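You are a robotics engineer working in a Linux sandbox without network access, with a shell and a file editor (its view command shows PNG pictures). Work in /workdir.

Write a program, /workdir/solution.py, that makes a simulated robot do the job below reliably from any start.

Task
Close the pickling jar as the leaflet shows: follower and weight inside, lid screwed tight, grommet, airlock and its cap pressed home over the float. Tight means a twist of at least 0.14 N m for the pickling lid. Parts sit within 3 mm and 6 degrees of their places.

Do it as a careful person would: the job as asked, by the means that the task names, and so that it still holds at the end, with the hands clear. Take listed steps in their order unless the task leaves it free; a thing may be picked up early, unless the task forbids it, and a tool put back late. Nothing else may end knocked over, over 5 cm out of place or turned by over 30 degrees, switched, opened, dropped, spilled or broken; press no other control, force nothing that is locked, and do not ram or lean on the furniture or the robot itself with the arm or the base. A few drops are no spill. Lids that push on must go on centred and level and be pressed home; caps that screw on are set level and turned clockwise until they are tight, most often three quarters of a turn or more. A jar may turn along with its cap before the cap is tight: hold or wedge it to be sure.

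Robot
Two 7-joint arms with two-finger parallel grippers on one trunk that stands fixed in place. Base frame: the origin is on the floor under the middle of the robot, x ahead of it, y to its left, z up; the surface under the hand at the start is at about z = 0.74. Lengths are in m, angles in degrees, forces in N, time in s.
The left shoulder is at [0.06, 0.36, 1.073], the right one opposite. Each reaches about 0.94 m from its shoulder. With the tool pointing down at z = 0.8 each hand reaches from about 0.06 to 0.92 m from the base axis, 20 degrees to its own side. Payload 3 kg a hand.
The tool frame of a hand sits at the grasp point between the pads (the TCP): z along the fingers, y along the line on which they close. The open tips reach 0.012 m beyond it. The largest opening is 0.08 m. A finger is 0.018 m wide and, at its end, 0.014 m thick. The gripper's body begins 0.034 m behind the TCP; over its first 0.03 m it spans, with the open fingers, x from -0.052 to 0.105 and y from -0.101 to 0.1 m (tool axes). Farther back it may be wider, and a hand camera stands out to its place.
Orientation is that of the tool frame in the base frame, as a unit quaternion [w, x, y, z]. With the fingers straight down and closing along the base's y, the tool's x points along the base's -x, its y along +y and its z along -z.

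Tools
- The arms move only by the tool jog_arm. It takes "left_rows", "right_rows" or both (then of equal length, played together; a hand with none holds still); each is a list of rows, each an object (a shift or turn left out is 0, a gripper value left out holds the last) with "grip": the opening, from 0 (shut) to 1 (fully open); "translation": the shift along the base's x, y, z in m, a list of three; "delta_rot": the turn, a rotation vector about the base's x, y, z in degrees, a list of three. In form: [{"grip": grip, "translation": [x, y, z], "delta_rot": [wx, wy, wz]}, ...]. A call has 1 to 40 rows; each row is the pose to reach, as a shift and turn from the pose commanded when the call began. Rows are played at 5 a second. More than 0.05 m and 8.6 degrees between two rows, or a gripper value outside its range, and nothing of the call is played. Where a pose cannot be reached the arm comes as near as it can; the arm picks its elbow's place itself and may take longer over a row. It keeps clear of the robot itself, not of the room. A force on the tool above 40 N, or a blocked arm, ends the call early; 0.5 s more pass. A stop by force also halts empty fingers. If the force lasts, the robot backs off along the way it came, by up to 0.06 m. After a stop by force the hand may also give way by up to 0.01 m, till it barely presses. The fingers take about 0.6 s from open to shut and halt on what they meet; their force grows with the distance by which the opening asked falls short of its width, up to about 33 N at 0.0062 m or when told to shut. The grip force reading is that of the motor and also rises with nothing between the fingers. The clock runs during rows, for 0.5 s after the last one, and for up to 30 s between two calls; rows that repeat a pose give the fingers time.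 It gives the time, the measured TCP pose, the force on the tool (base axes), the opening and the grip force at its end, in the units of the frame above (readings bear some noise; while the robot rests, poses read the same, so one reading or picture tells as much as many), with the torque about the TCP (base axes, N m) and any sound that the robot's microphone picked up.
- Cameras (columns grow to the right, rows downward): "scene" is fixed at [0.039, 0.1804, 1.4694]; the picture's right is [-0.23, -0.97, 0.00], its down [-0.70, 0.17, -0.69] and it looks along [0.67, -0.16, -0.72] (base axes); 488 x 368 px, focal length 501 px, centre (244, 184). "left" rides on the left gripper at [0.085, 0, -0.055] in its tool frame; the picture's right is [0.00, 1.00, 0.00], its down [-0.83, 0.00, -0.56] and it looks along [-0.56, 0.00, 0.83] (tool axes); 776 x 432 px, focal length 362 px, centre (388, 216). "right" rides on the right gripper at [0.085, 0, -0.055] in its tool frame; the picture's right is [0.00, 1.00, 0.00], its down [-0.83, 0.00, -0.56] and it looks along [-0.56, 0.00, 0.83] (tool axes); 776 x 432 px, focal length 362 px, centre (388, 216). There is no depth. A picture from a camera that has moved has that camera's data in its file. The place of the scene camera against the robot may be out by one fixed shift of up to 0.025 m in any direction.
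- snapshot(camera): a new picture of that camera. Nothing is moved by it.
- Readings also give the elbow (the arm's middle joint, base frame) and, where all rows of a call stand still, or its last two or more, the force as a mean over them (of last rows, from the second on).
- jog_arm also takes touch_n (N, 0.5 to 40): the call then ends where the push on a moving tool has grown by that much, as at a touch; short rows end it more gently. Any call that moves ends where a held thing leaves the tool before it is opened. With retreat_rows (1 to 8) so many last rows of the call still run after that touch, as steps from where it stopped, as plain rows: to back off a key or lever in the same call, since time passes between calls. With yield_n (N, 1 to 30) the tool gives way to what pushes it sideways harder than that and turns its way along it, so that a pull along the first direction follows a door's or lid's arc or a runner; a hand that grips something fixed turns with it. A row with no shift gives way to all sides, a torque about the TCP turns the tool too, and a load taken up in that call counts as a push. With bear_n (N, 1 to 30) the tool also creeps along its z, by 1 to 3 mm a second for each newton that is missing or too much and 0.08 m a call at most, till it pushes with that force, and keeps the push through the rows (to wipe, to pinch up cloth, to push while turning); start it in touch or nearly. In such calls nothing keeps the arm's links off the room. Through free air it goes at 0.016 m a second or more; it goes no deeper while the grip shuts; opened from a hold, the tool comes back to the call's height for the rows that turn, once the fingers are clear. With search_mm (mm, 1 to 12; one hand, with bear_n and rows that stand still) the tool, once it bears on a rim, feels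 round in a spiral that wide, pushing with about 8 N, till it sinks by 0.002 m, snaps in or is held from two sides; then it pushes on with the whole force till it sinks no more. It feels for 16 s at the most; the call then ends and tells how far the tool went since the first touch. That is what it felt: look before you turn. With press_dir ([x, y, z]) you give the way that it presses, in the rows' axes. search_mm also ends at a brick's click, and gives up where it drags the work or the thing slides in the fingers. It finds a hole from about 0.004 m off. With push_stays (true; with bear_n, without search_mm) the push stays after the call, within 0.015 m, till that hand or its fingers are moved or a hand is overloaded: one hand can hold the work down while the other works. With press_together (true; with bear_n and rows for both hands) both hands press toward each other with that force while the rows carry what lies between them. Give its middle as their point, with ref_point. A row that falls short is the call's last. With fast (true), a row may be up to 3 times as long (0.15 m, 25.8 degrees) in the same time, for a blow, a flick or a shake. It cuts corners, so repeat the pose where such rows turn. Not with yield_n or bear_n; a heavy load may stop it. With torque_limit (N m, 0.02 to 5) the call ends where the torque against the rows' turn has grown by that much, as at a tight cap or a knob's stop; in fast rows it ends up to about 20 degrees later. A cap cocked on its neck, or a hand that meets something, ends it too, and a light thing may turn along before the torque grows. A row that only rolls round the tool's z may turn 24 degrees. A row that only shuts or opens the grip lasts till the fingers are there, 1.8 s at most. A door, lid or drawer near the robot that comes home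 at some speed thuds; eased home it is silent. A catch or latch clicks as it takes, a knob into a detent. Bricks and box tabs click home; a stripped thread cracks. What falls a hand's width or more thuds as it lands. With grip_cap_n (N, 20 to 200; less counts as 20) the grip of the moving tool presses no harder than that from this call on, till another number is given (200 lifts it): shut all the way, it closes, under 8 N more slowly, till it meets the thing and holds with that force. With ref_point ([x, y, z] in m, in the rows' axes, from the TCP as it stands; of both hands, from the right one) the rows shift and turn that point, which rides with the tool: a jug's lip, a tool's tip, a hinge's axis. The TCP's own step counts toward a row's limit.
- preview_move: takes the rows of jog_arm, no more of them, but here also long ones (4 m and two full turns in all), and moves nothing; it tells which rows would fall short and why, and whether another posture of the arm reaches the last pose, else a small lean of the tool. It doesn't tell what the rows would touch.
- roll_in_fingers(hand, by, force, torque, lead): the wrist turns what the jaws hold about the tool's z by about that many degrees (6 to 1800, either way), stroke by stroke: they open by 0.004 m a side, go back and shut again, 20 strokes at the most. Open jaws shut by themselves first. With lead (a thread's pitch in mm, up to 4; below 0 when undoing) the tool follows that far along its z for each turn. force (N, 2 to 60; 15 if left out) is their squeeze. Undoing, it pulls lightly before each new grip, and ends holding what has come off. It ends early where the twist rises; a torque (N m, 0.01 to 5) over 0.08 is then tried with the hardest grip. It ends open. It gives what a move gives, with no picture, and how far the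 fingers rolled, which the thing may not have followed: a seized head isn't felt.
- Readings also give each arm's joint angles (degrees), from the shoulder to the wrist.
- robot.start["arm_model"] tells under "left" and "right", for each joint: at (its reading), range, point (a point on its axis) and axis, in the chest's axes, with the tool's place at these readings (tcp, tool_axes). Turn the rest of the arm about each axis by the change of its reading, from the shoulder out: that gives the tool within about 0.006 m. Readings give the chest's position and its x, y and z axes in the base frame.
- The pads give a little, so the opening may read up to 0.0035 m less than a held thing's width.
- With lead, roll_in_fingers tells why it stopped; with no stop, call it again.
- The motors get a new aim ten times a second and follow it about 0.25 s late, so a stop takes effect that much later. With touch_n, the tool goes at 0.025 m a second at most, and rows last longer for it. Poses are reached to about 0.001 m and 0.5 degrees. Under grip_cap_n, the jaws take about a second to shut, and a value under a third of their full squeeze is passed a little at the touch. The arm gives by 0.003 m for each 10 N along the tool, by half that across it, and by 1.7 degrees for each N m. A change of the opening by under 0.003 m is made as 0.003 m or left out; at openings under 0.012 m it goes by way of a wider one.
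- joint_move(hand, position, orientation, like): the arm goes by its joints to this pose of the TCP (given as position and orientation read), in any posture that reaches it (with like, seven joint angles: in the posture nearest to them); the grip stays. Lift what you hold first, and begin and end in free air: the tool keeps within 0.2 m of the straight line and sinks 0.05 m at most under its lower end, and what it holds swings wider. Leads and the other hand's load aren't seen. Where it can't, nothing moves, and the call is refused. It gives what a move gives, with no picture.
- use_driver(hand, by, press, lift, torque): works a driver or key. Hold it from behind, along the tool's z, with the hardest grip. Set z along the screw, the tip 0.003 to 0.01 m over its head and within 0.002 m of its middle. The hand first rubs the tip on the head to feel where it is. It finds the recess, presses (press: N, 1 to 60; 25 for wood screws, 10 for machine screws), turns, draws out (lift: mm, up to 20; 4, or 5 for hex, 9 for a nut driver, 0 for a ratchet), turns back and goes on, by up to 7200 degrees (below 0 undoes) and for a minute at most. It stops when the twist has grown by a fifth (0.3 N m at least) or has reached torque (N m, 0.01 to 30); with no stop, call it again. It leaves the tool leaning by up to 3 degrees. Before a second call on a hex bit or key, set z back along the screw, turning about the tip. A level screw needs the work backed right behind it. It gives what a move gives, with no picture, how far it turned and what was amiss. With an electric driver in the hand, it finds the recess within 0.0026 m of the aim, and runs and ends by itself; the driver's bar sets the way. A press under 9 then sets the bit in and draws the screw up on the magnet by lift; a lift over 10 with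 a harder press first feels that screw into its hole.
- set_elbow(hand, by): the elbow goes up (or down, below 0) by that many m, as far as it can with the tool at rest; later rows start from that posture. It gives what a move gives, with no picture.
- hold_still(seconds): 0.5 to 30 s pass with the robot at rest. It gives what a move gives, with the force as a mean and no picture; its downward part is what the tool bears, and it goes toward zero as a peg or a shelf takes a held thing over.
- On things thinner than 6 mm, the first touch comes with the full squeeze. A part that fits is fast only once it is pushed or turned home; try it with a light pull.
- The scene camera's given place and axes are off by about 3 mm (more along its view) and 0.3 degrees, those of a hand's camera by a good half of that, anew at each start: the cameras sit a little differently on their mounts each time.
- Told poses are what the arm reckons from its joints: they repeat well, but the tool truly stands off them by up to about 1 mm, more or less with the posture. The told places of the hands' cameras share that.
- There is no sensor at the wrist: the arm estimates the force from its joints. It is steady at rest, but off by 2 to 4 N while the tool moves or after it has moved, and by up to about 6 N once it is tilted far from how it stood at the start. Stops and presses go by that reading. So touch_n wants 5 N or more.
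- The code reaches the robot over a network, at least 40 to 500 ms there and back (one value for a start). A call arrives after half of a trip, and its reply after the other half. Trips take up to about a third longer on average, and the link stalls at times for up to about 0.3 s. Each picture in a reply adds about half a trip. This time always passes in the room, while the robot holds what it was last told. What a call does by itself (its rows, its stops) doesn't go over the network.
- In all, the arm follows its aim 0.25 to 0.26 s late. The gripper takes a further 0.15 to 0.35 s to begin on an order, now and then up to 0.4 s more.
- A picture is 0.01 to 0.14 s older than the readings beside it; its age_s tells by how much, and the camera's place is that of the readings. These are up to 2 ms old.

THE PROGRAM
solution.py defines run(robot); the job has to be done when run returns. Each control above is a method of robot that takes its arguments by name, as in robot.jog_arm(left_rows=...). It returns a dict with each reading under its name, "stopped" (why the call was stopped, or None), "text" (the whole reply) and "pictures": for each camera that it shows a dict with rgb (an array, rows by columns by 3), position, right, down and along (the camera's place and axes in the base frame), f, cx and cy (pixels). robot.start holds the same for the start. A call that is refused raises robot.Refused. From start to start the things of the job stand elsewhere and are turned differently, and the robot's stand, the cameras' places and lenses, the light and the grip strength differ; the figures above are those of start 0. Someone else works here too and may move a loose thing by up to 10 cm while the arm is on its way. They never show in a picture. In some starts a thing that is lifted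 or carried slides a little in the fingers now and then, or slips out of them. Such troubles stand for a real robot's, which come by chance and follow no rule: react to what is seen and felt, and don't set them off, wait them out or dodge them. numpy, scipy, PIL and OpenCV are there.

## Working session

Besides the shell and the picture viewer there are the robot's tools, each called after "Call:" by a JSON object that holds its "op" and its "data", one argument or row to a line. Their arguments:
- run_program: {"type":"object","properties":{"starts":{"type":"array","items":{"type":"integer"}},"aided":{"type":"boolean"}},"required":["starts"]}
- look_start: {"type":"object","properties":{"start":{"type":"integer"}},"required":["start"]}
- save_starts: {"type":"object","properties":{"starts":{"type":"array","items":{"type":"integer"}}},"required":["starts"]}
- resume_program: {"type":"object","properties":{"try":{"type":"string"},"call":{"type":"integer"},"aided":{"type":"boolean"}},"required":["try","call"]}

Start 0 reads:
clock: 0.0
left_position: [0.5871, 0.246, 1.1293]
left_orientation: [0.0, 0.0, 1.0, 0.0]
left_force: [0.0, 0.0, 0.0]
left_wrist_torque: [0.0, 0.0, 0.0]
left_width: 0.08
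left_grasp_force: 0.1
left_joint angles: [5.3, -3.6, 6.7, 114.0, 0.4, 69.6, 11.9]
left_elbow: [0.121, 0.3449, 1.394]
right_position: [0.4967, -0.2121, 1.0356]
right_orientation: [0.0, 0.0, 1.0, 0.0]
right_force: [0.0, 0.0, 0.0]
right_wrist_torque: [0.0, 0.0, 0.0]
right_width: 0.08
right_grasp_force: 0.1
right_joint angles: [11.5, -12.5, 7.0, 138.0, 1.8, 54.3, 17.2]
right_elbow: [0.0689, -0.348, 1.3991]
chest position: [0.0, -0.0001, 1.0729]
chest axes: [[1.0, -0.0002, 0.0], [0.0002, 1.0, 0.0], [0.0, 0.0, 1.0]]
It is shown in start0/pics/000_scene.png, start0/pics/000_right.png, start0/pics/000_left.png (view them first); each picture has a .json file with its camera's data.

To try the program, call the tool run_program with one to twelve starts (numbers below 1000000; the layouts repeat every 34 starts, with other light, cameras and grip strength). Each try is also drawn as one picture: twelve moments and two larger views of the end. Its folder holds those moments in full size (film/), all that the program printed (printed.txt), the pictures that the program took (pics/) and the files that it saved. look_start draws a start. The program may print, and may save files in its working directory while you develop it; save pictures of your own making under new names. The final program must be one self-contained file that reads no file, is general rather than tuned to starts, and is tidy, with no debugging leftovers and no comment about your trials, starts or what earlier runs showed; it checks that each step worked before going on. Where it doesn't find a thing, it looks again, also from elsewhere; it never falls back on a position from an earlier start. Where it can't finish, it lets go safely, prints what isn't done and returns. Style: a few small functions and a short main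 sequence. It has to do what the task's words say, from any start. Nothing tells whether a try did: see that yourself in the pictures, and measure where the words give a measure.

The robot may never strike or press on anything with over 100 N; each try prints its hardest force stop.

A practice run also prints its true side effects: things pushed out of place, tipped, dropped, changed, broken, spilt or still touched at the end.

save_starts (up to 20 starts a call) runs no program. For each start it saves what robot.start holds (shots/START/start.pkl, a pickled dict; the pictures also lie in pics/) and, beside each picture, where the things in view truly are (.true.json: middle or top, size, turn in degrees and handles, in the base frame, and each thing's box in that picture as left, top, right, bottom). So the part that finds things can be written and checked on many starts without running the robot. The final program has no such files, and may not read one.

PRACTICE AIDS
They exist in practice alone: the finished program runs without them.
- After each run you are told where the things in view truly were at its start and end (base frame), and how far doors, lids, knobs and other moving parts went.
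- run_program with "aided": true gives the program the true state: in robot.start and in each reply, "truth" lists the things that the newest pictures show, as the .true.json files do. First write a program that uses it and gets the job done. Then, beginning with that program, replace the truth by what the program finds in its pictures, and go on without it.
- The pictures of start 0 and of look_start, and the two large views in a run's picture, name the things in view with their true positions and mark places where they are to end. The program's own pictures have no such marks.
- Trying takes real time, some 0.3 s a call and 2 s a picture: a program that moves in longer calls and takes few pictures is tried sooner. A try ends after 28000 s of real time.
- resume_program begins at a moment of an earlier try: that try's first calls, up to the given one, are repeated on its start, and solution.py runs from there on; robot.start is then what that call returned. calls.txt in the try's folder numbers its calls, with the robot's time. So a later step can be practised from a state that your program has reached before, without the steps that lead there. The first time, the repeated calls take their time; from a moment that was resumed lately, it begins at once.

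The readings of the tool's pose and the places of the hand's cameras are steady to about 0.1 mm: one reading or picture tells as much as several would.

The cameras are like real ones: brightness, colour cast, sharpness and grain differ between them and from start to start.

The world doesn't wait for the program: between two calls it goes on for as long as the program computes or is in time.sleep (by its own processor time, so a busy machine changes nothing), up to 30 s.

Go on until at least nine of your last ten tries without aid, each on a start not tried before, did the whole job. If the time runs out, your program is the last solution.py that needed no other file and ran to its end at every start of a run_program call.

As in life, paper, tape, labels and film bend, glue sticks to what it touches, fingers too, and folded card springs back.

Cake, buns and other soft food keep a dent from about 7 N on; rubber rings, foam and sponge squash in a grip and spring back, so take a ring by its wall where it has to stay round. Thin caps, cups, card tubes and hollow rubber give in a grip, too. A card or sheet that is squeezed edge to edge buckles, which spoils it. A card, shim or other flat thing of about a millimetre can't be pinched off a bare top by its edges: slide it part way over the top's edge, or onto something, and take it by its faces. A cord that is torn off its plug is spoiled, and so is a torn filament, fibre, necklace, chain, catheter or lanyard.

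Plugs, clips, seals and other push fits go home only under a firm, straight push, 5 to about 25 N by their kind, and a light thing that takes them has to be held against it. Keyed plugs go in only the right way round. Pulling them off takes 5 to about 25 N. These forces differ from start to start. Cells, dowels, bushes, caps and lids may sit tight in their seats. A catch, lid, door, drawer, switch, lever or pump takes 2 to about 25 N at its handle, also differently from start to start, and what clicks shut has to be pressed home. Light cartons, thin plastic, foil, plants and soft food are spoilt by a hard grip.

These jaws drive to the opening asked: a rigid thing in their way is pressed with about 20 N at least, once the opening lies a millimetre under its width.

```bash
cd /workdir; ls -laR . | head -50; cat start0/pics/*.json; nproc; free -g; python3 -c "import numpy, scipy, cv2, PIL; print(numpy.__version__, scipy.__version__, cv2.__version__, PIL.__version__)"; python3 --version
```

```text
.:
total 16
drwxr-xr-x  4 agent agent 4096 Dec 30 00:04 .
drwxr-xr-x 22 root  root  4096 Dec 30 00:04 ..
drwxr-xr-x  2 agent agent 4096 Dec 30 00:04 pics
drwxr-xr-x  3 agent agent 4096 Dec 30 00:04 start0

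./pics:
total 8
drwxr-xr-x 2 agent agent 4096 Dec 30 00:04 .
drwxr-xr-x 4 agent agent 4096 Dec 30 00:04 ..

./start0:
total 12
drwxr-xr-x 3 agent agent 4096 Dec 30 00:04 .
drwxr-xr-x 4 agent agent 4096 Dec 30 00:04 ..
drwxr-xr-x 2 agent agent 4096 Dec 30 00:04 pics

./start0/pics:
total 1092
drwxr-xr-x 2 agent agent   4096 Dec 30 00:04 .
drwxr-xr-x 3 agent agent   4096 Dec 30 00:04 ..
-rw-r--r-- 1 agent agent    195 Jan  1  1970 000_left.json
-rw-r--r-- 1 agent agent 382335 Jan  1  1970 000_left.png
-rw-r--r-- 1 agent agent    193 Jan  1  1970 000_right.json
-rw-r--r-- 1 agent agent 419214 Jan  1  1970 000_right.png
-rw-r--r-- 1 agent agent    196 Jan  1  1970 000_scene.json
-rw-r--r-- 1 agent agent 287233 Jan  1  1970 000_scene.png
{"position": [0.5018, 0.2455, 1.1846], "right": [-0.0005, 1.0, 0.0004], "down": [0.8281, 0.0002, 0.5607], "along": [0.5607, 0.0005, -0.8281], "f": 361.8, "cx": 388.0, "cy": 216.0, "age_s": 0.038}{"position": [0.412, -0.2122, 1.0911], "right": [-0.0002, 1.0, -0.0], "down": [0.8275, 0.0002, 0.5615], "along": [0.5615, 0.0001, -0.8275], "f": 361.8, "cx": 388.0, "cy": 216.0, "age_s": 0.018}{"position": [0.039, 0.1804, 1.4694], "right": [-0.2316, -0.9728, 0.0], "down": [-0.705, 0.1679, -0.689], "along": [0.6703, -0.1596, -0.7247], "f": 501.2, "cx": 244.0, "cy": 184.0, "age_s": 0.038}2
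               total        used        free      shared  buff/cache   available
Mem:               3           0           3           0           0           3
Swap:              0           0           0
2.3.5 1.16.1 4.12.0 12.3.0
Python 3.13.15
```

View /workdir/start0/pics/000_scene.png

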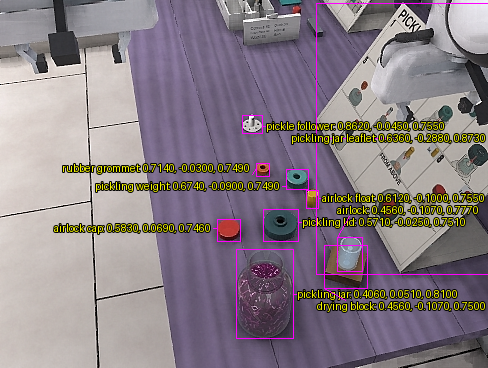

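View /workdir/start0/pics/000_left.png

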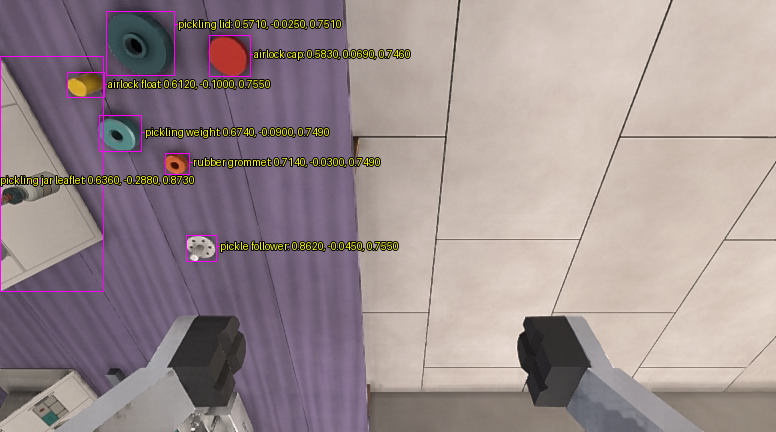

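View /workdir/start0/pics/000_right.png

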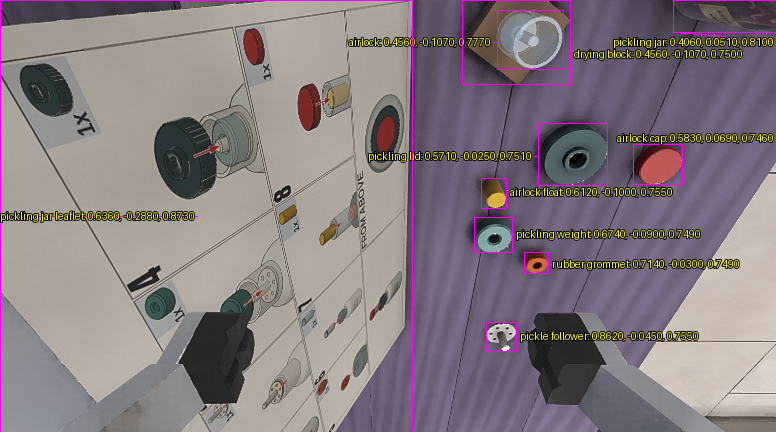

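Call:
{"op": "save_starts", "data": {
  "starts": [0,1,2,3,4,5,6,7,8,9,10,11,12,13,14,15,16,17,18,19]
}}

```text
shots/0: start.pkl, pics/000_scene.true.json, pics/000_right.true.json, pics/000_left.true.json
shots/1: start.pkl, pics/000_scene.true.json, pics/000_right.true.json, pics/000_left.true.json
shots/2: start.pkl, pics/000_scene.true.json, pics/000_right.true.json, pics/000_left.true.json
shots/3: start.pkl, pics/000_scene.true.json, pics/000_right.true.json, pics/000_left.true.json
shots/4: start.pkl, pics/000_scene.true.json, pics/000_right.true.json, pics/000_left.true.json
shots/5: start.pkl, pics/000_scene.true.json, pics/000_right.true.json, pics/000_left.true.json
shots/6: start.pkl, pics/000_scene.true.json, pics/000_right.true.json, pics/000_left.true.json
shots/7: start.pkl, pics/000_scene.true.json, pics/000_right.true.json, pics/000_left.true.json
shots/8: start.pkl, pics/000_scene.true.json, pics/000_right.true.json, pics/000_left.true.json
shots/9: start.pkl, pics/000_scene.true.json, pics/000_right.true.json, pics/000_left.true.json
shots/10: start.pkl, pics/000_scene.true.json, pics/000_right.true.json, pics/000_left.true.json
shots/11: start.pkl, pics/000_scene.true.json, pics/000_right.true.json, pics/000_left.true.json
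shots/12: start.pkl, pics/000_scene.true.json, pics/000_right.true.json, pics/000_left.true.json
shots/13: start.pkl, pics/000_scene.true.json, pics/000_right.true.json, pics/000_left.true.json
shots/14: start.pkl, pics/000_scene.true.json, pics/000_right.true.json, pics/000_left.true.json
shots/15: start.pkl, pics/000_scene.true.json, pics/000_right.true.json, pics/000_left.true.json
shots/16: start.pkl, pics/000_scene.true.json, pics/000_right.true.json, pics/000_left.true.json
shots/17: start.pkl, pics/000_scene.true.json, pics/000_right.true.json, pics/000_left.true.json
shots/18: start.pkl, pics/000_scene.true.json, pics/000_right.true.json, pics/000_left.true.json
shots/19: start.pkl, pics/000_scene.true.json, pics/000_right.true.json, pics/000_left.true.json
```

Call:
{"op": "look_start", "data": {
  "start": 1
}}

```text
clock: 0.0
left_position: [0.501, 0.1262, 1.1232]
left_orientation: [-0.001, 0.0, 1.0, 0.0]
left_force: [0.0, 0.0, 0.0]
left_wrist_torque: [0.0, 0.0, 0.0]
left_width: 0.08
left_grasp_force: 0.0
left_joint angles: [21.7, -10.4, 5.8, 122.5, 1.2, 67.9, 26.9]
left_elbow: [0.0791, 0.3428, 1.3991]
right_position: [0.4317, -0.3194, 1.1198]
right_orientation: [0.0, -0.001, 1.0, 0.0]
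right_force: [0.0, 0.0, 0.0]
right_wrist_torque: [0.0, 0.0, 0.0]
right_width: 0.08
right_grasp_force: 0.1
right_joint angles: [0.6, -33.1, 4.9, 143.3, 2.8, 69.8, 3.6]
right_elbow: [-0.0442, -0.354, 1.3831]
chest position: [-0.0, -0.0, 1.0731]
chest axes: [[1.0, -0.0002, 0.0], [0.0002, 1.0, 0.0], [0.0, 0.0, 1.0]]
pictures: runs/002_start1/pics/000_scene.png, runs/002_start1/pics/000_right.png, runs/002_start1/pics/000_left.png
```

Call:
{"op": "save_starts", "data": {
  "starts": [20,21,22,23,24,25,26,27,28,29,30,31,32,33]
}}

```text
shots/20: start.pkl, pics/000_scene.true.json, pics/000_right.true.json, pics/000_left.true.json
shots/21: start.pkl, pics/000_scene.true.json, pics/000_right.true.json, pics/000_left.true.json
shots/22: start.pkl, pics/000_scene.true.json, pics/000_right.true.json, pics/000_left.true.json
shots/23: start.pkl, pics/000_scene.true.json, pics/000_right.true.json, pics/000_left.true.json
shots/24: start.pkl, pics/000_scene.true.json, pics/000_right.true.json, pics/000_left.true.json
shots/25: start.pkl, pics/000_scene.true.json, pics/000_right.true.json, pics/000_left.true.json
shots/26: start.pkl, pics/000_scene.true.json, pics/000_right.true.json, pics/000_left.true.json
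shots/27: start.pkl, pics/000_scene.true.json, pics/000_right.true.json, pics/000_left.true.json
shots/28: start.pkl, pics/000_scene.true.json, pics/000_right.true.json, pics/000_left.true.json
shots/29: start.pkl, pics/000_scene.true.json, pics/000_right.true.json, pics/000_left.true.json
shots/30: start.pkl, pics/000_scene.true.json, pics/000_right.true.json, pics/000_left.true.json
shots/31: start.pkl, pics/000_scene.true.json, pics/000_right.true.json, pics/000_left.true.json
shots/32: start.pkl, pics/000_scene.true.json, pics/000_right.true.json, pics/000_left.true.json
shots/33: start.pkl, pics/000_scene.true.json, pics/000_right.true.json, pics/000_left.true.json
```

```bash
cd /workdir; ls shots/0/pics; cat shots/0/pics/000_scene.true.json; python3 -c "
import pickle
d=pickle.load(open('shots/0/start.pkl','rb'))
for k,v in d.items():
    if k=='pictures':
        for c,p in v.items(): print(c,{a:(b.shape if a=='rgb' else b) for a,b in p.items()})
    else: print(k,v)
"
```

```text
000_left.json
000_left.png
000_left.true.json
000_right.json
000_right.png
000_right.true.json
000_scene.json
000_scene.png
000_scene.true.json
{"time_s": 0.0, "things": [{"name": "pickling jar", "centre": [0.406, 0.051, 0.81], "size": [0.084, 0.084, 0.14], "yaw": 76.0, "tilt": 0, "foot_top_z": [0.74, 0.88], "box": [236, 249, 293, 338]}, {"name": "pickle follower", "centre": [0.862, -0.045, 0.755], "size": [0.044, 0.044, 0.03], "yaw": 150.0, "tilt": 0, "foot_top_z": [0.74, 0.77], "box": [242, 115, 262, 133]}, {"name": "pickling weight", "centre": [0.674, -0.09, 0.749], "size": [0.042, 0.04, 0.018], "yaw": 67.0, "tilt": 0, "foot_top_z": [0.74, 0.758], "box": [286, 169, 308, 189]}, {"name": "airlock float", "centre": [0.612, -0.1, 0.755], "size": [0.02, 0.02, 0.03], "yaw": 87.0, "tilt":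 0, "foot_top_z": [0.74, 0.77], "box": [306, 190, 318, 208]}, {"name": "pickling lid", "centre": [0.571, -0.025, 0.751], "size": [0.062, 0.062, 0.022], "yaw": 78.0, "tilt": 0, "foot_top_z": [0.74, 0.762], "box": [263, 209, 298, 241]}, {"name": "rubber grommet", "centre": [0.714, -0.03, 0.749], "size": [0.026, 0.026, 0.018], "yaw": 114.0, "tilt": 0, "foot_top_z": [0.74, 0.758], "box": [256, 163, 269, 176]}, {"name": "airlock", "centre": [0.456, -0.107, 0.777], "size": [0.034, 0.034, 0.066], "yaw": 148.0, "tilt": 0, "foot_top_z": [0.744, 0.81], "box": [337, 237, 362, 271]}, {"name": "airlock cap", "centre": [0.583, 0.069, 0.746], "size": [0.041, 0.041, 0.012], "yaw": -121.0, "tilt": 0, "foot_top_z": [0.74, 0.752], "box": [217, 219, 240, 241]}, {"name": "pickling jar leaflet", "centre": [0.636, -0.288, 0.873], "size": [0.42, 0.193, 0.265], "yaw": -179.0, "tilt": 0, "foot_top_z": [0.74, 1.005], "box": [316, 3, 488, 274]}, {"name": "drying block", "centre": [0.456, -0.107, 0.75], "size": [0.06, 0.06, 0.02], "yaw": 148.0, "tilt": 0, "foot_top_z": [0.74, 0.76], "box": [324, 245, 367, 288]}]}stopped None
text clock: 0.0
left_position: [0.5871, 0.246, 1.1293]
left_orientation: [0.0, 0.0, 1.0, 0.0]
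left_force: [0.0, 0.0, 0.0]
left_wrist_torque: [0.0, 0.0, 0.0]
left_width: 0.08
left_grasp_force: 0.1
left_joint angles: [5.3, -3.6, 6.7, 114.0, 0.4, 69.6, 11.9]
left_elbow: [0.121, 0.3449, 1.394]
right_position: [0.4967, -0.2121, 1.0356]
right_orientation: [0.0, 0.0, 1.0, 0.0]
right_force: [0.0, 0.0, 0.0]
right_wrist_torque: [0.0, 0.0, 0.0]
right_width: 0.08
right_grasp_force: 0.1
right_joint angles: [11.5, -12.5, 7.0, 138.0, 1.8, 54.3, 17.2]
right_elbow: [0.0689, -0.348, 1.3991]
chest position: [0.0, -0.0001, 1.0729]
chest axes: [[1.0, -0.0002, 0.0], [0.0002, 1.0, 0.0], [0.0, 0.0, 1.0]]
clock 0.0
left_position [0.5871, 0.246, 1.1293]
left_orientation [0.0, 0.0, 1.0, 0.0]
left_force [0.0, 0.0, 0.0]
left_wrist_torque [0.0, 0.0, 0.0]
left_width 0.08
left_grasp_force 0.1
left_joint angles [5.3, -3.6, 6.7, 114.0, 0.4, 69.6, 11.9]
left_elbow [0.121, 0.3449, 1.394]
right_position [0.4967, -0.2121, 1.0356]
right_orientation [0.0, 0.0, 1.0, 0.0]
right_force [0.0, 0.0, 0.0]
right_wrist_torque [0.0, 0.0, 0.0]
right_width 0.08
right_grasp_force 0.1
right_joint angles [11.5, -12.5, 7.0, 138.0, 1.8, 54.3, 17.2]
right_elbow [0.0689, -0.348, 1.3991]
chest position [0.0, -0.0001, 1.0729]
chest axes [[1.0, -0.0002, 0.0], [0.0002, 1.0, 0.0], [0.0, 0.0, 1.0]]
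scene {'position': array([0.039 , 0.1804, 1.4694]), 'right': array([-0.2316, -0.9728,  0.    ]), 'down': array([-0.705 ,  0.1679, -0.689 ]), 'along': array([ 0.6703, -0.1596, -0.7247]), 'f': 501.2, 'cx': 244.0, 'cy': 184.0, 'age_s': 0.038, 'rgb': (368, 488, 3)}
right {'position': array([ 0.412 , -0.2122,  1.0911]), 'right': array([-2.e-04,  1.e+00, -0.e+00]), 'down': array([8.275e-01, 2.000e-04, 5.615e-01]), 'along': array([ 5.615e-01,  1.000e-04, -8.275e-01]), 'f': 361.8, 'cx': 388.0, 'cy': 216.0, 'age_s': 0.018, 'rgb': (432, 776, 3)}
left {'position': array([0.5018, 0.2455, 1.1846]), 'right': array([-5.e-04,  1.e+00,  4.e-04]), 'down': array([8.281e-01, 2.000e-04, 5.607e-01]), 'along': array([ 5.607e-01,  5.000e-04, -8.281e-01]), 'f': 361.8, 'cx': 388.0, 'cy': 216.0, 'age_s': 0.038, 'rgb': (432, 776, 3)}
arm_model {'left': {'at': [5.32, -3.59, 6.72, 114.03, 0.45, 69.57, 11.92], 'range': [[-164.0, 164.0], [-99.0, 99.0], [-164.0, 164.0], [6.0, 174.0], [-164.0, 164.0], [-33.0, 179.0], [-209.0, 119.0]], 'point': [[0.06, 0.36, 0.0], [0.06, 0.36, 0.0], [0.0403, 0.3618, 0.3154], [0.1208, 0.3446, 0.3205], [0.501, 0.2641, 0.2635], [0.501, 0.2641, 0.2635], [0.587, 0.246, 0.1564]], 'axis': [[0.0, 0.0, -1.0], [0.0927, 0.9957, 0.0], [0.0623, -0.0058, -0.998], [0.2084, 0.978, 0.0073], [-0.9168, 0.1927, 0.3497], [0.2057, 0.9786, 0.0], [0.0006, -0.0002, 1.0]], 'slides': [False, False, False, False, False, False, False], 'tcp': [0.587, 0.246, 0.0564], 'tool_axes': [[-1.0, -0.0009, 0.0006], [-0.0009, 1.0, 0.0002], [-0.0006, 0.0002, -1.0]]}, 'right': {'at': [11.51, -12.45, 7.01, 138.01, 1.84, 54.35, 17.24], 'range': [[-164.0, 164.0], [-99.0, 99.0], [-164.0, 164.0], [6.0, 174.0], [-164.0, 164.0], [-33.0, 179.0], [-209.0, 119.0]], 'point': [[0.06, -0.36, 0.0], [0.06, -0.36, 0.0], [-0.0068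, -0.3736, 0.3086], [0.0696, -0.3478, 0.3262], [0.4126, -0.2382, 0.1695], [0.4126, -0.2382, 0.1695], [0.4967, -0.2121, 0.0625]], 'axis': [[0.0, 0.0, 1.0], [-0.1996, 0.9799, 0.0], [-0.2113, -0.043, 0.9765], [-0.3149, 0.9488, -0.0263], [0.776, 0.2414, -0.5826], [-0.2972, 0.9548, -0.0002], [0.0003, -0.0001, -1.0]], 'slides': [False, False, False, False, False, False, False], 'tcp': [0.4967, -0.2121, -0.0375], 'tool_axes': [[-1.0, -0.0008, -0.0003], [-0.0009, 1.0, -0.0001], [0.0003, -0.0001, -1.0]]}}
```

```bash
cd /workdir; mkdir -p dev v; cat > dev/sheet.py <<'E'
import pickle, json, numpy as np, cv2
for k in range(3):
    ims=[]
    for s in range(k*12,k*12+12):
        if s<34:
            d=pickle.load(open(f'shots/{s}/start.pkl','rb'))
            im=d['pictures']['scene']['rgb'][:,:,::-1].copy()
            im=cv2.resize(im,(488,368))
            cv2.putText(im,str(s),(5,25),0,0.9,(0,255,255),2)
        else: im=np.zeros((368,488,3),np.uint8)
        ims.append(im)
    cv2.imwrite(f'v/sheet{k}.png',np.vstack([np.hstack(ims[i*4:i*4+4]) for i in range(3)]))
E
python3 dev/sheet.py
cat > dev/tab.py <<'E'
import pickle, json, numpy as np
for s in range(34):
    T={}
    for c in ['scene','left','right']:
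        for t in json.load(open(f'shots/{s}/pics/000_{c}.true.json'))['things']:
            T.setdefault(t['name'],t).setdefault('cams',[]).append(c[0])
    d=pickle.load(open(f'shots/{s}/start.pkl','rb'))
    print('---',s,d['left_position'],d['right_position'],d['pictures']['scene']['position'],d['pictures']['scene']['f'],d['chest position'])
    for n,t in sorted(T.items()): print('   %-22s'%n,t['centre'],t['size'],t['yaw'],t['tilt'],t['foot_top_z'],''.join(t['cams']))
E
python3 dev/tab.py > v/tab.txt; head -120 v/tab.txt
```

```text
--- 0 [0.5871, 0.246, 1.1293] [0.4967, -0.2121, 1.0356] [0.039  0.1804 1.4694] 501.2 [0.0, -0.0001, 1.0729]
   airlock                [0.456, -0.107, 0.777] [0.034, 0.034, 0.066] 148.0 0 [0.744, 0.81] slr
   airlock cap            [0.583, 0.069, 0.746] [0.041, 0.041, 0.012] -121.0 0 [0.74, 0.752] slr
   airlock float          [0.612, -0.1, 0.755] [0.02, 0.02, 0.03] 87.0 0 [0.74, 0.77] slr
   drying block           [0.456, -0.107, 0.75] [0.06, 0.06, 0.02] 148.0 0 [0.74, 0.76] slr
   pickle follower        [0.862, -0.045, 0.755] [0.044, 0.044, 0.03] 150.0 0 [0.74, 0.77] slr
   pickling jar           [0.406, 0.051, 0.81] [0.084, 0.084, 0.14] 76.0 0 [0.74, 0.88] slr
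   pickling jar leaflet   [0.636, -0.288, 0.873] [0.42, 0.193, 0.265] -179.0 0 [0.74, 1.005] slr
   pickling lid           [0.571, -0.025, 0.751] [0.062, 0.062, 0.022] 78.0 0 [0.74, 0.762] slr
   pickling weight        [0.674, -0.09, 0.749] [0.042, 0.04, 0.018] 67.0 0 [0.74, 0.758] slr
   rubber grommet         [0.714, -0.03, 0.749] [0.026, 0.026, 0.018] 114.0 0 [0.74, 0.758] slr
--- 1 [0.501, 0.1262, 1.1232] [0.4317, -0.3194, 1.1198] [1.423  0.4719 1.5859] 505.5 [-0.0, -0.0, 1.0731]
   airlock                [0.484, -0.136, 0.777] [0.034, 0.034, 0.066] -176.0 0 [0.744, 0.81] slr
   airlock cap            [0.393, -0.058, 0.746] [0.041, 0.041, 0.012] 66.0 0 [0.74, 0.752] slr
   airlock float          [0.536, 0.013, 0.755] [0.02, 0.02, 0.03] 77.0 0 [0.74, 0.77] slr
   drying block           [0.484, -0.136, 0.75] [0.06, 0.06, 0.02] -176.0 0 [0.74, 0.76] slr
   pickle follower        [0.692, 0.026, 0.755] [0.044, 0.044, 0.03] -126.0 0 [0.74, 0.77] slr
   pickling jar           [0.626, -0.103, 0.81] [0.084, 0.084, 0.14] 179.0 0 [0.74, 0.88] slr
   pickling jar leaflet   [0.645, -0.384, 0.873] [0.42, 0.193, 0.265] -173.0 0 [0.74, 1.005] slr
   pickling lid           [0.79, 0.02, 0.751] [0.062, 0.062, 0.022] -125.0 0 [0.74, 0.762] slr
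   pickling weight        [0.761, -0.144, 0.749] [0.042, 0.04, 0.018] -145.0 0 [0.74, 0.758] slr
   rubber grommet         [0.48, -0.019, 0.749] [0.026, 0.026, 0.018] 6.0 0 [0.74, 0.758] slr
--- 2 [0.4614, 0.2576, 1.0443] [0.5464, -0.1615, 1.0345] [1.1833 0.2876 1.4674] 450.8 [0.0001, 0.0001, 1.0731]
   airlock                [0.446, 0.052, 0.777] [0.034, 0.034, 0.066] 163.0 0 [0.744, 0.81] slr
   airlock cap            [0.479, 0.218, 0.746] [0.041, 0.041, 0.012] -165.0 0 [0.74, 0.752] slr
   airlock float          [0.425, -0.018, 0.755] [0.02, 0.02, 0.03] 121.0 0 [0.74, 0.77] slr
   drying block           [0.446, 0.052, 0.75] [0.06, 0.06, 0.02] 163.0 0 [0.74, 0.76] slr
   pickle follower        [0.579, 0.193, 0.755] [0.044, 0.044, 0.03] -114.0 0 [0.74, 0.77] slr
   pickling jar           [0.567, 0.052, 0.81] [0.084, 0.084, 0.14] -50.0 0 [0.74, 0.88] slr
   pickling jar leaflet   [0.639, -0.216, 0.873] [0.42, 0.193, 0.265] 164.0 0 [0.74, 1.005] slr
   pickling lid           [0.688, 0.12, 0.751] [0.062, 0.062, 0.022] -109.0 0 [0.74, 0.762] slr
   pickling weight        [0.794, 0.053, 0.749] [0.042, 0.04, 0.018] -122.0 0 [0.74, 0.758] slr
   rubber grommet         [0.799, 0.223, 0.749] [0.026, 0.026, 0.018] 53.0 0 [0.74, 0.758] slr
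--- 3 [0.5332, 0.2229, 1.106] [0.5544, -0.2751, 1.1364] [1.1941 0.5451 1.7908] 505.5 [-0.0001, -0.0, 1.0729]
   airlock                [0.437, -0.088, 0.777] [0.034, 0.034, 0.066] -176.0 0 [0.744, 0.81] slr
   airlock cap            [0.344, -0.016, 0.746] [0.041, 0.041, 0.012] 33.0 0 [0.74, 0.752] slr
   airlock float          [0.644, -0.061, 0.755] [0.02, 0.02, 0.03] -52.0 0 [0.74, 0.77] slr
   drying block           [0.437, -0.088, 0.75] [0.06, 0.06, 0.02] -176.0 0 [0.74, 0.76] slr
   pickle follower        [0.494, 0.02, 0.755] [0.044, 0.044, 0.03] -140.0 0 [0.74, 0.77] slr
   pickling jar           [0.641, 0.03, 0.81] [0.084, 0.084, 0.14] -138.0 0 [0.74, 0.88] slr
   pickling jar leaflet   [0.627, -0.297, 0.873] [0.42, 0.193, 0.265] -175.0 0 [0.74, 1.005] slr
   pickling lid           [0.842, 0.063, 0.751] [0.062, 0.062, 0.022] -98.0 0 [0.74, 0.762] slr
   pickling weight        [0.361, 0.055, 0.749] [0.042, 0.04, 0.018] -77.0 0 [0.74, 0.758] slr
   rubber grommet         [0.699, 0.119, 0.749] [0.026, 0.026, 0.018] 172.0 0 [0.74, 0.758] slr
--- 4 [0.6098, 0.243, 1.1294] [0.6076, -0.3277, 1.0867] [0.188  0.1805 1.5509] 471.4 [0.0001, 0.0001, 1.0731]
   airlock                [0.506, -0.079, 0.777] [0.034, 0.034, 0.066] -156.0 0 [0.744, 0.81] slr
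   airlock cap            [0.452, 0.092, 0.746] [0.041, 0.041, 0.012] -37.0 0 [0.74, 0.752] slr
   airlock float          [0.701, -0.005, 0.755] [0.02, 0.02, 0.03] 147.0 0 [0.74, 0.77] slr
   drying block           [0.506, -0.079, 0.75] [0.06, 0.06, 0.02] -156.0 0 [0.74, 0.76] slr
   pickle follower        [0.802, 0.013, 0.755] [0.044, 0.044, 0.03] 24.0 0 [0.74, 0.77] slr
   pickling jar           [0.624, -0.118, 0.81] [0.084, 0.084, 0.14] -159.0 0 [0.74, 0.88] slr
   pickling jar leaflet   [0.688, -0.369, 0.873] [0.42, 0.193, 0.265] -172.0 0 [0.74, 1.005] slr
   pickling lid           [0.575, 0.02, 0.751] [0.062, 0.062, 0.022] 54.0 0 [0.74, 0.762] slr
   pickling weight        [0.471, 0.002, 0.749] [0.042, 0.04, 0.018] -87.0 0 [0.74, 0.758] slr
   rubber grommet         [0.409, -0.058, 0.749] [0.026, 0.026, 0.018] 46.0 0 [0.74, 0.758] slr
--- 5 [0.4064, 0.0568, 1.0771] [0.4744, -0.3622, 1.0629] [1.1399 0.1581 1.4083] 457.4 [0.0001, -0.0001, 1.0728]
   airlock                [0.432, -0.183, 0.777] [0.034, 0.034, 0.066] 156.0 0 [0.744, 0.81] slr
   airlock cap            [0.299, -0.122, 0.746] [0.041, 0.041, 0.012] 63.0 0 [0.74, 0.752] slr
   airlock float          [0.542, -0.023, 0.755] [0.02, 0.02, 0.03] -121.0 0 [0.74, 0.77] slr
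   drying block           [0.432, -0.183, 0.75] [0.06, 0.06, 0.02] 156.0 0 [0.74, 0.76] slr
   pickle follower        [0.482, -0.065, 0.755] [0.044, 0.044, 0.03] -101.0 0 [0.74, 0.77] slr
   pickling jar           [0.555, -0.202, 0.81] [0.084, 0.084, 0.14] -120.0 0 [0.74, 0.88] slr
   pickling jar leaflet   [0.513, -0.435, 0.873] [0.42, 0.193, 0.265] -178.0 0 [0.74, 1.005] slr
   pickling lid           [0.379, 0.049, 0.751] [0.062, 0.062, 0.022] 121.0 0 [0.74, 0.762] slr
   pickling weight        [0.725, -0.183, 0.749] [0.042, 0.04, 0.018] -85.0 0 [0.74, 0.758] slr
   rubber grommet         [0.61, -0.095, 0.749] [0.026, 0.026, 0.018] -141.0 0 [0.74, 0.758] slr
--- 6 [0.5492, 0.1586, 1.0424] [0.5704, -0.3316, 1.0892] [0.1356 0.162  1.5981] 439.4 [0.0002, 0.0002, 1.073]
   airlock                [0.445, -0.054, 0.777] [0.034, 0.034, 0.066] -174.0 0 [0.744, 0.81] slr
   airlock cap            [0.56, 0.01, 0.746] [0.041, 0.041, 0.012] -48.0 0 [0.74, 0.752] slr
   airlock float          [0.682, -0.233, 0.755] [0.02, 0.02, 0.03] 106.0 0 [0.74, 0.77] slr
   drying block           [0.445, -0.054, 0.75] [0.06, 0.06, 0.02] -174.0 0 [0.74, 0.76] slr
   pickle follower        [0.636, -0.039, 0.755] [0.044, 0.044, 0.03] -78.0 0 [0.74, 0.77] slr
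   pickling jar           [0.319, -0.02, 0.81] [0.084, 0.084, 0.14] -7.0 0 [0.74, 0.88] slr
   pickling jar leaflet   [0.519, -0.413, 0.873] [0.42, 0.193, 0.265] 173.0 0 [0.74, 1.005] slr
   pickling lid           [0.53, -0.166, 0.751] [0.062, 0.062, 0.022] 66.0 0 [0.74, 0.762] slr
   pickling weight        [0.783, -0.185, 0.749] [0.042, 0.04, 0.018] 40.0 0 [0.74, 0.758] slr
   rubber grommet         [0.528, -0.086, 0.749] [0.026, 0.026, 0.018] -116.0 0 [0.74, 0.758] slr
--- 7 [0.5985, 0.2834, 1.1244] [0.6467, -0.2209, 1.1076] [1.0936 0.2312 1.4849] 406.8 [-0.0, -0.0001, 1.0729]
   airlock                [0.509, 0.024, 0.777] [0.034, 0.034, 0.066] -170.0 0 [0.744, 0.81] slr
   airlock cap            [0.307, 0.115, 0.746] [0.041, 0.041, 0.012] -8.0 0 [0.74, 0.752] slr
   airlock float          [0.574, -0.064, 0.755] [0.02, 0.02, 0.03] 65.0 0 [0.74, 0.77] slr
   pickle follower        [0.454, -0.11, 0.755] [0.044, 0.044, 0.03] -134.0 0 [0.74, 0.77] slr
   pickling jar           [0.52, 0.155, 0.81] [0.084, 0.084, 0.14] -144.0 0 [0.74, 0.88] slr
   pickling jar leaflet   [0.492, -0.271, 0.873] [0.42, 0.193, 0.265] 179.0 0 [0.74, 1.005] slr
   pickling lid           [0.712, 0.088, 0.751] [0.062, 0.062, 0.022] 30.0 0 [0.74, 0.762] slr
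   pickling weight        [0.706, -0.021, 0.749] [0.042, 0.04, 0.018] -45.0 0 [0.74, 0.758] slr
   rubber grommet         [0.389, 0.076, 0.749] [0.026, 0.026, 0.018] 146.0 0 [0.74, 0.758] slr
--- 8 [0.5239, 0.1469, 1.1068] [0.5296, -0.2578, 1.034] [0.1078 0.1359 1.5016] 411.6 [-0.0001, 0.0001, 1.073]
   airlock                [0.581, -0.136, 0.777] [0.034, 0.034, 0.066] -165.0 0 [0.744, 0.81] slr
   airlock cap            [0.447, -0.054, 0.746] [0.041, 0.041, 0.012] -24.0 0 [0.74, 0.752] slr
   airlock float          [0.638, 0.066, 0.755] [0.02, 0.02, 0.03] 128.0 0 [0.74, 0.77] slr
   drying block           [0.581, -0.136, 0.75] [0.06, 0.06, 0.02] -165.0 0 [0.74, 0.76] slr
   pickle follower        [0.857, 0.088, 0.755] [0.044, 0.044, 0.03] 171.0 0 [0.74, 0.77] slr
   pickling jar           [0.826, -0.104, 0.81] [0.084, 0.084, 0.14] -105.0 0 [0.74, 0.88] slr
   pickling jar leaflet   [0.678, -0.318, 0.873] [0.42, 0.193, 0.265] -171.0 0 [0.74, 1.005] slr
   pickling lid           [0.708, 0.017, 0.751] [0.062, 0.062, 0.022] 109.0 0 [0.74, 0.762] slr
   pickling weight        [0.504, 0.096, 0.749] [0.042, 0.04, 0.018] 47.0 0 [0.74, 0.758] slr
   rubber grommet         [0.496, -0.147, 0.749] [0.026, 0.026, 0.018] 24.0 0 [0.74, 0.758] slr
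--- 9 [0.5819, 0.254, 1.1345] [0.5457, -0.1662, 1.0444] [1.1444 0.2286 1.503 ] 493.8 [-0.0, -0.0001, 1.0732]
   airlock                [0.447, -0.038, 0.777] [0.034, 0.034, 0.066] 180.0 0 [0.744, 0.81] slr
   airlock cap            [0.454, 0.168, 0.746] [0.041, 0.041, 0.012] -31.0 0 [0.74, 0.752] slr
   airlock float          [0.588, -0.074, 0.755] [0.02, 0.02, 0.03] 157.0 0 [0.74, 0.77] slr
   drying block           [0.447, -0.038, 0.75] [0.06, 0.06, 0.02] 180.0 0 [0.74, 0.76] slr
   pickle follower        [0.616, 0.004, 0.755] [0.044, 0.044, 0.03] -174.0 0 [0.74, 0.77] slr
   pickling jar           [0.51, 0.068, 0.81] [0.084, 0.084, 0.14] 100.0 0 [0.74, 0.88] slr
   pickling jar leaflet   [0.634, -0.257, 0.873] [0.42, 0.193, 0.265] 165.0 0 [0.74, 1.005] slr
   pickling lid           [0.703, 0.076, 0.751] [0.062, 0.062, 0.022] 128.0 0 [0.74, 0.762] slr
   pickling weight        [0.798, -0.023, 0.749] [0.042, 0.04, 0.018] -159.0 0 [0.74, 0.758] slr
   rubber grommet         [0.393, 0.079, 0.749] [0.026, 0.026, 0.018] -80.0 0 [0.74, 0.758] slr
--- 10 [0.5904, 0.1865, 1.1316] [0.5251, -0.2494, 1.0284] [1.2753 0.5718 1.7903] 505.5 [0.0001, 0.0, 1.0727]
   airlock                [0.548, -0.112, 0.777] [0.034, 0.034, 0.066] 147.0 0 [0.744, 0.81] slr
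   airlock cap            [0.678, -0.074, 0.746] [0.041, 0.041, 0.012] -16.0 0 [0.74, 0.752] slr
   airlock float          [0.501, -0.187, 0.755] [0.02, 0.02, 0.03] -167.0 0 [0.74, 0.77] slr
   drying block           [0.548, -0.112, 0.75] [0.06, 0.06, 0.02] 147.0 0 [0.74, 0.76] slr
   pickle follower        [0.839, 0.078, 0.755] [0.044, 0.044, 0.03] -164.0 0 [0.74, 0.77] slr
   pickling jar           [0.78, -0.111, 0.81] [0.084, 0.084, 0.14] -99.0 0 [0.74, 0.88] slr
   pickling jar leaflet   [0.725, -0.374, 0.873] [0.42, 0.193, 0.265] 178.0 0 [0.74, 1.005] slr
   pickling lid           [0.702, 0.071, 0.751] [0.062, 0.062, 0.022] 31.0 0 [0.74, 0.762] slr
   pickling weight        [0.634, -0.152, 0.749] [0.042, 0.04, 0.018] 164.0 0 [0.74, 0.758] slr
   rubber grommet         [0.491, -0.022, 0.749] [0.026, 0.026, 0.018] 59.0 0 [0.74, 0.758] slr
```

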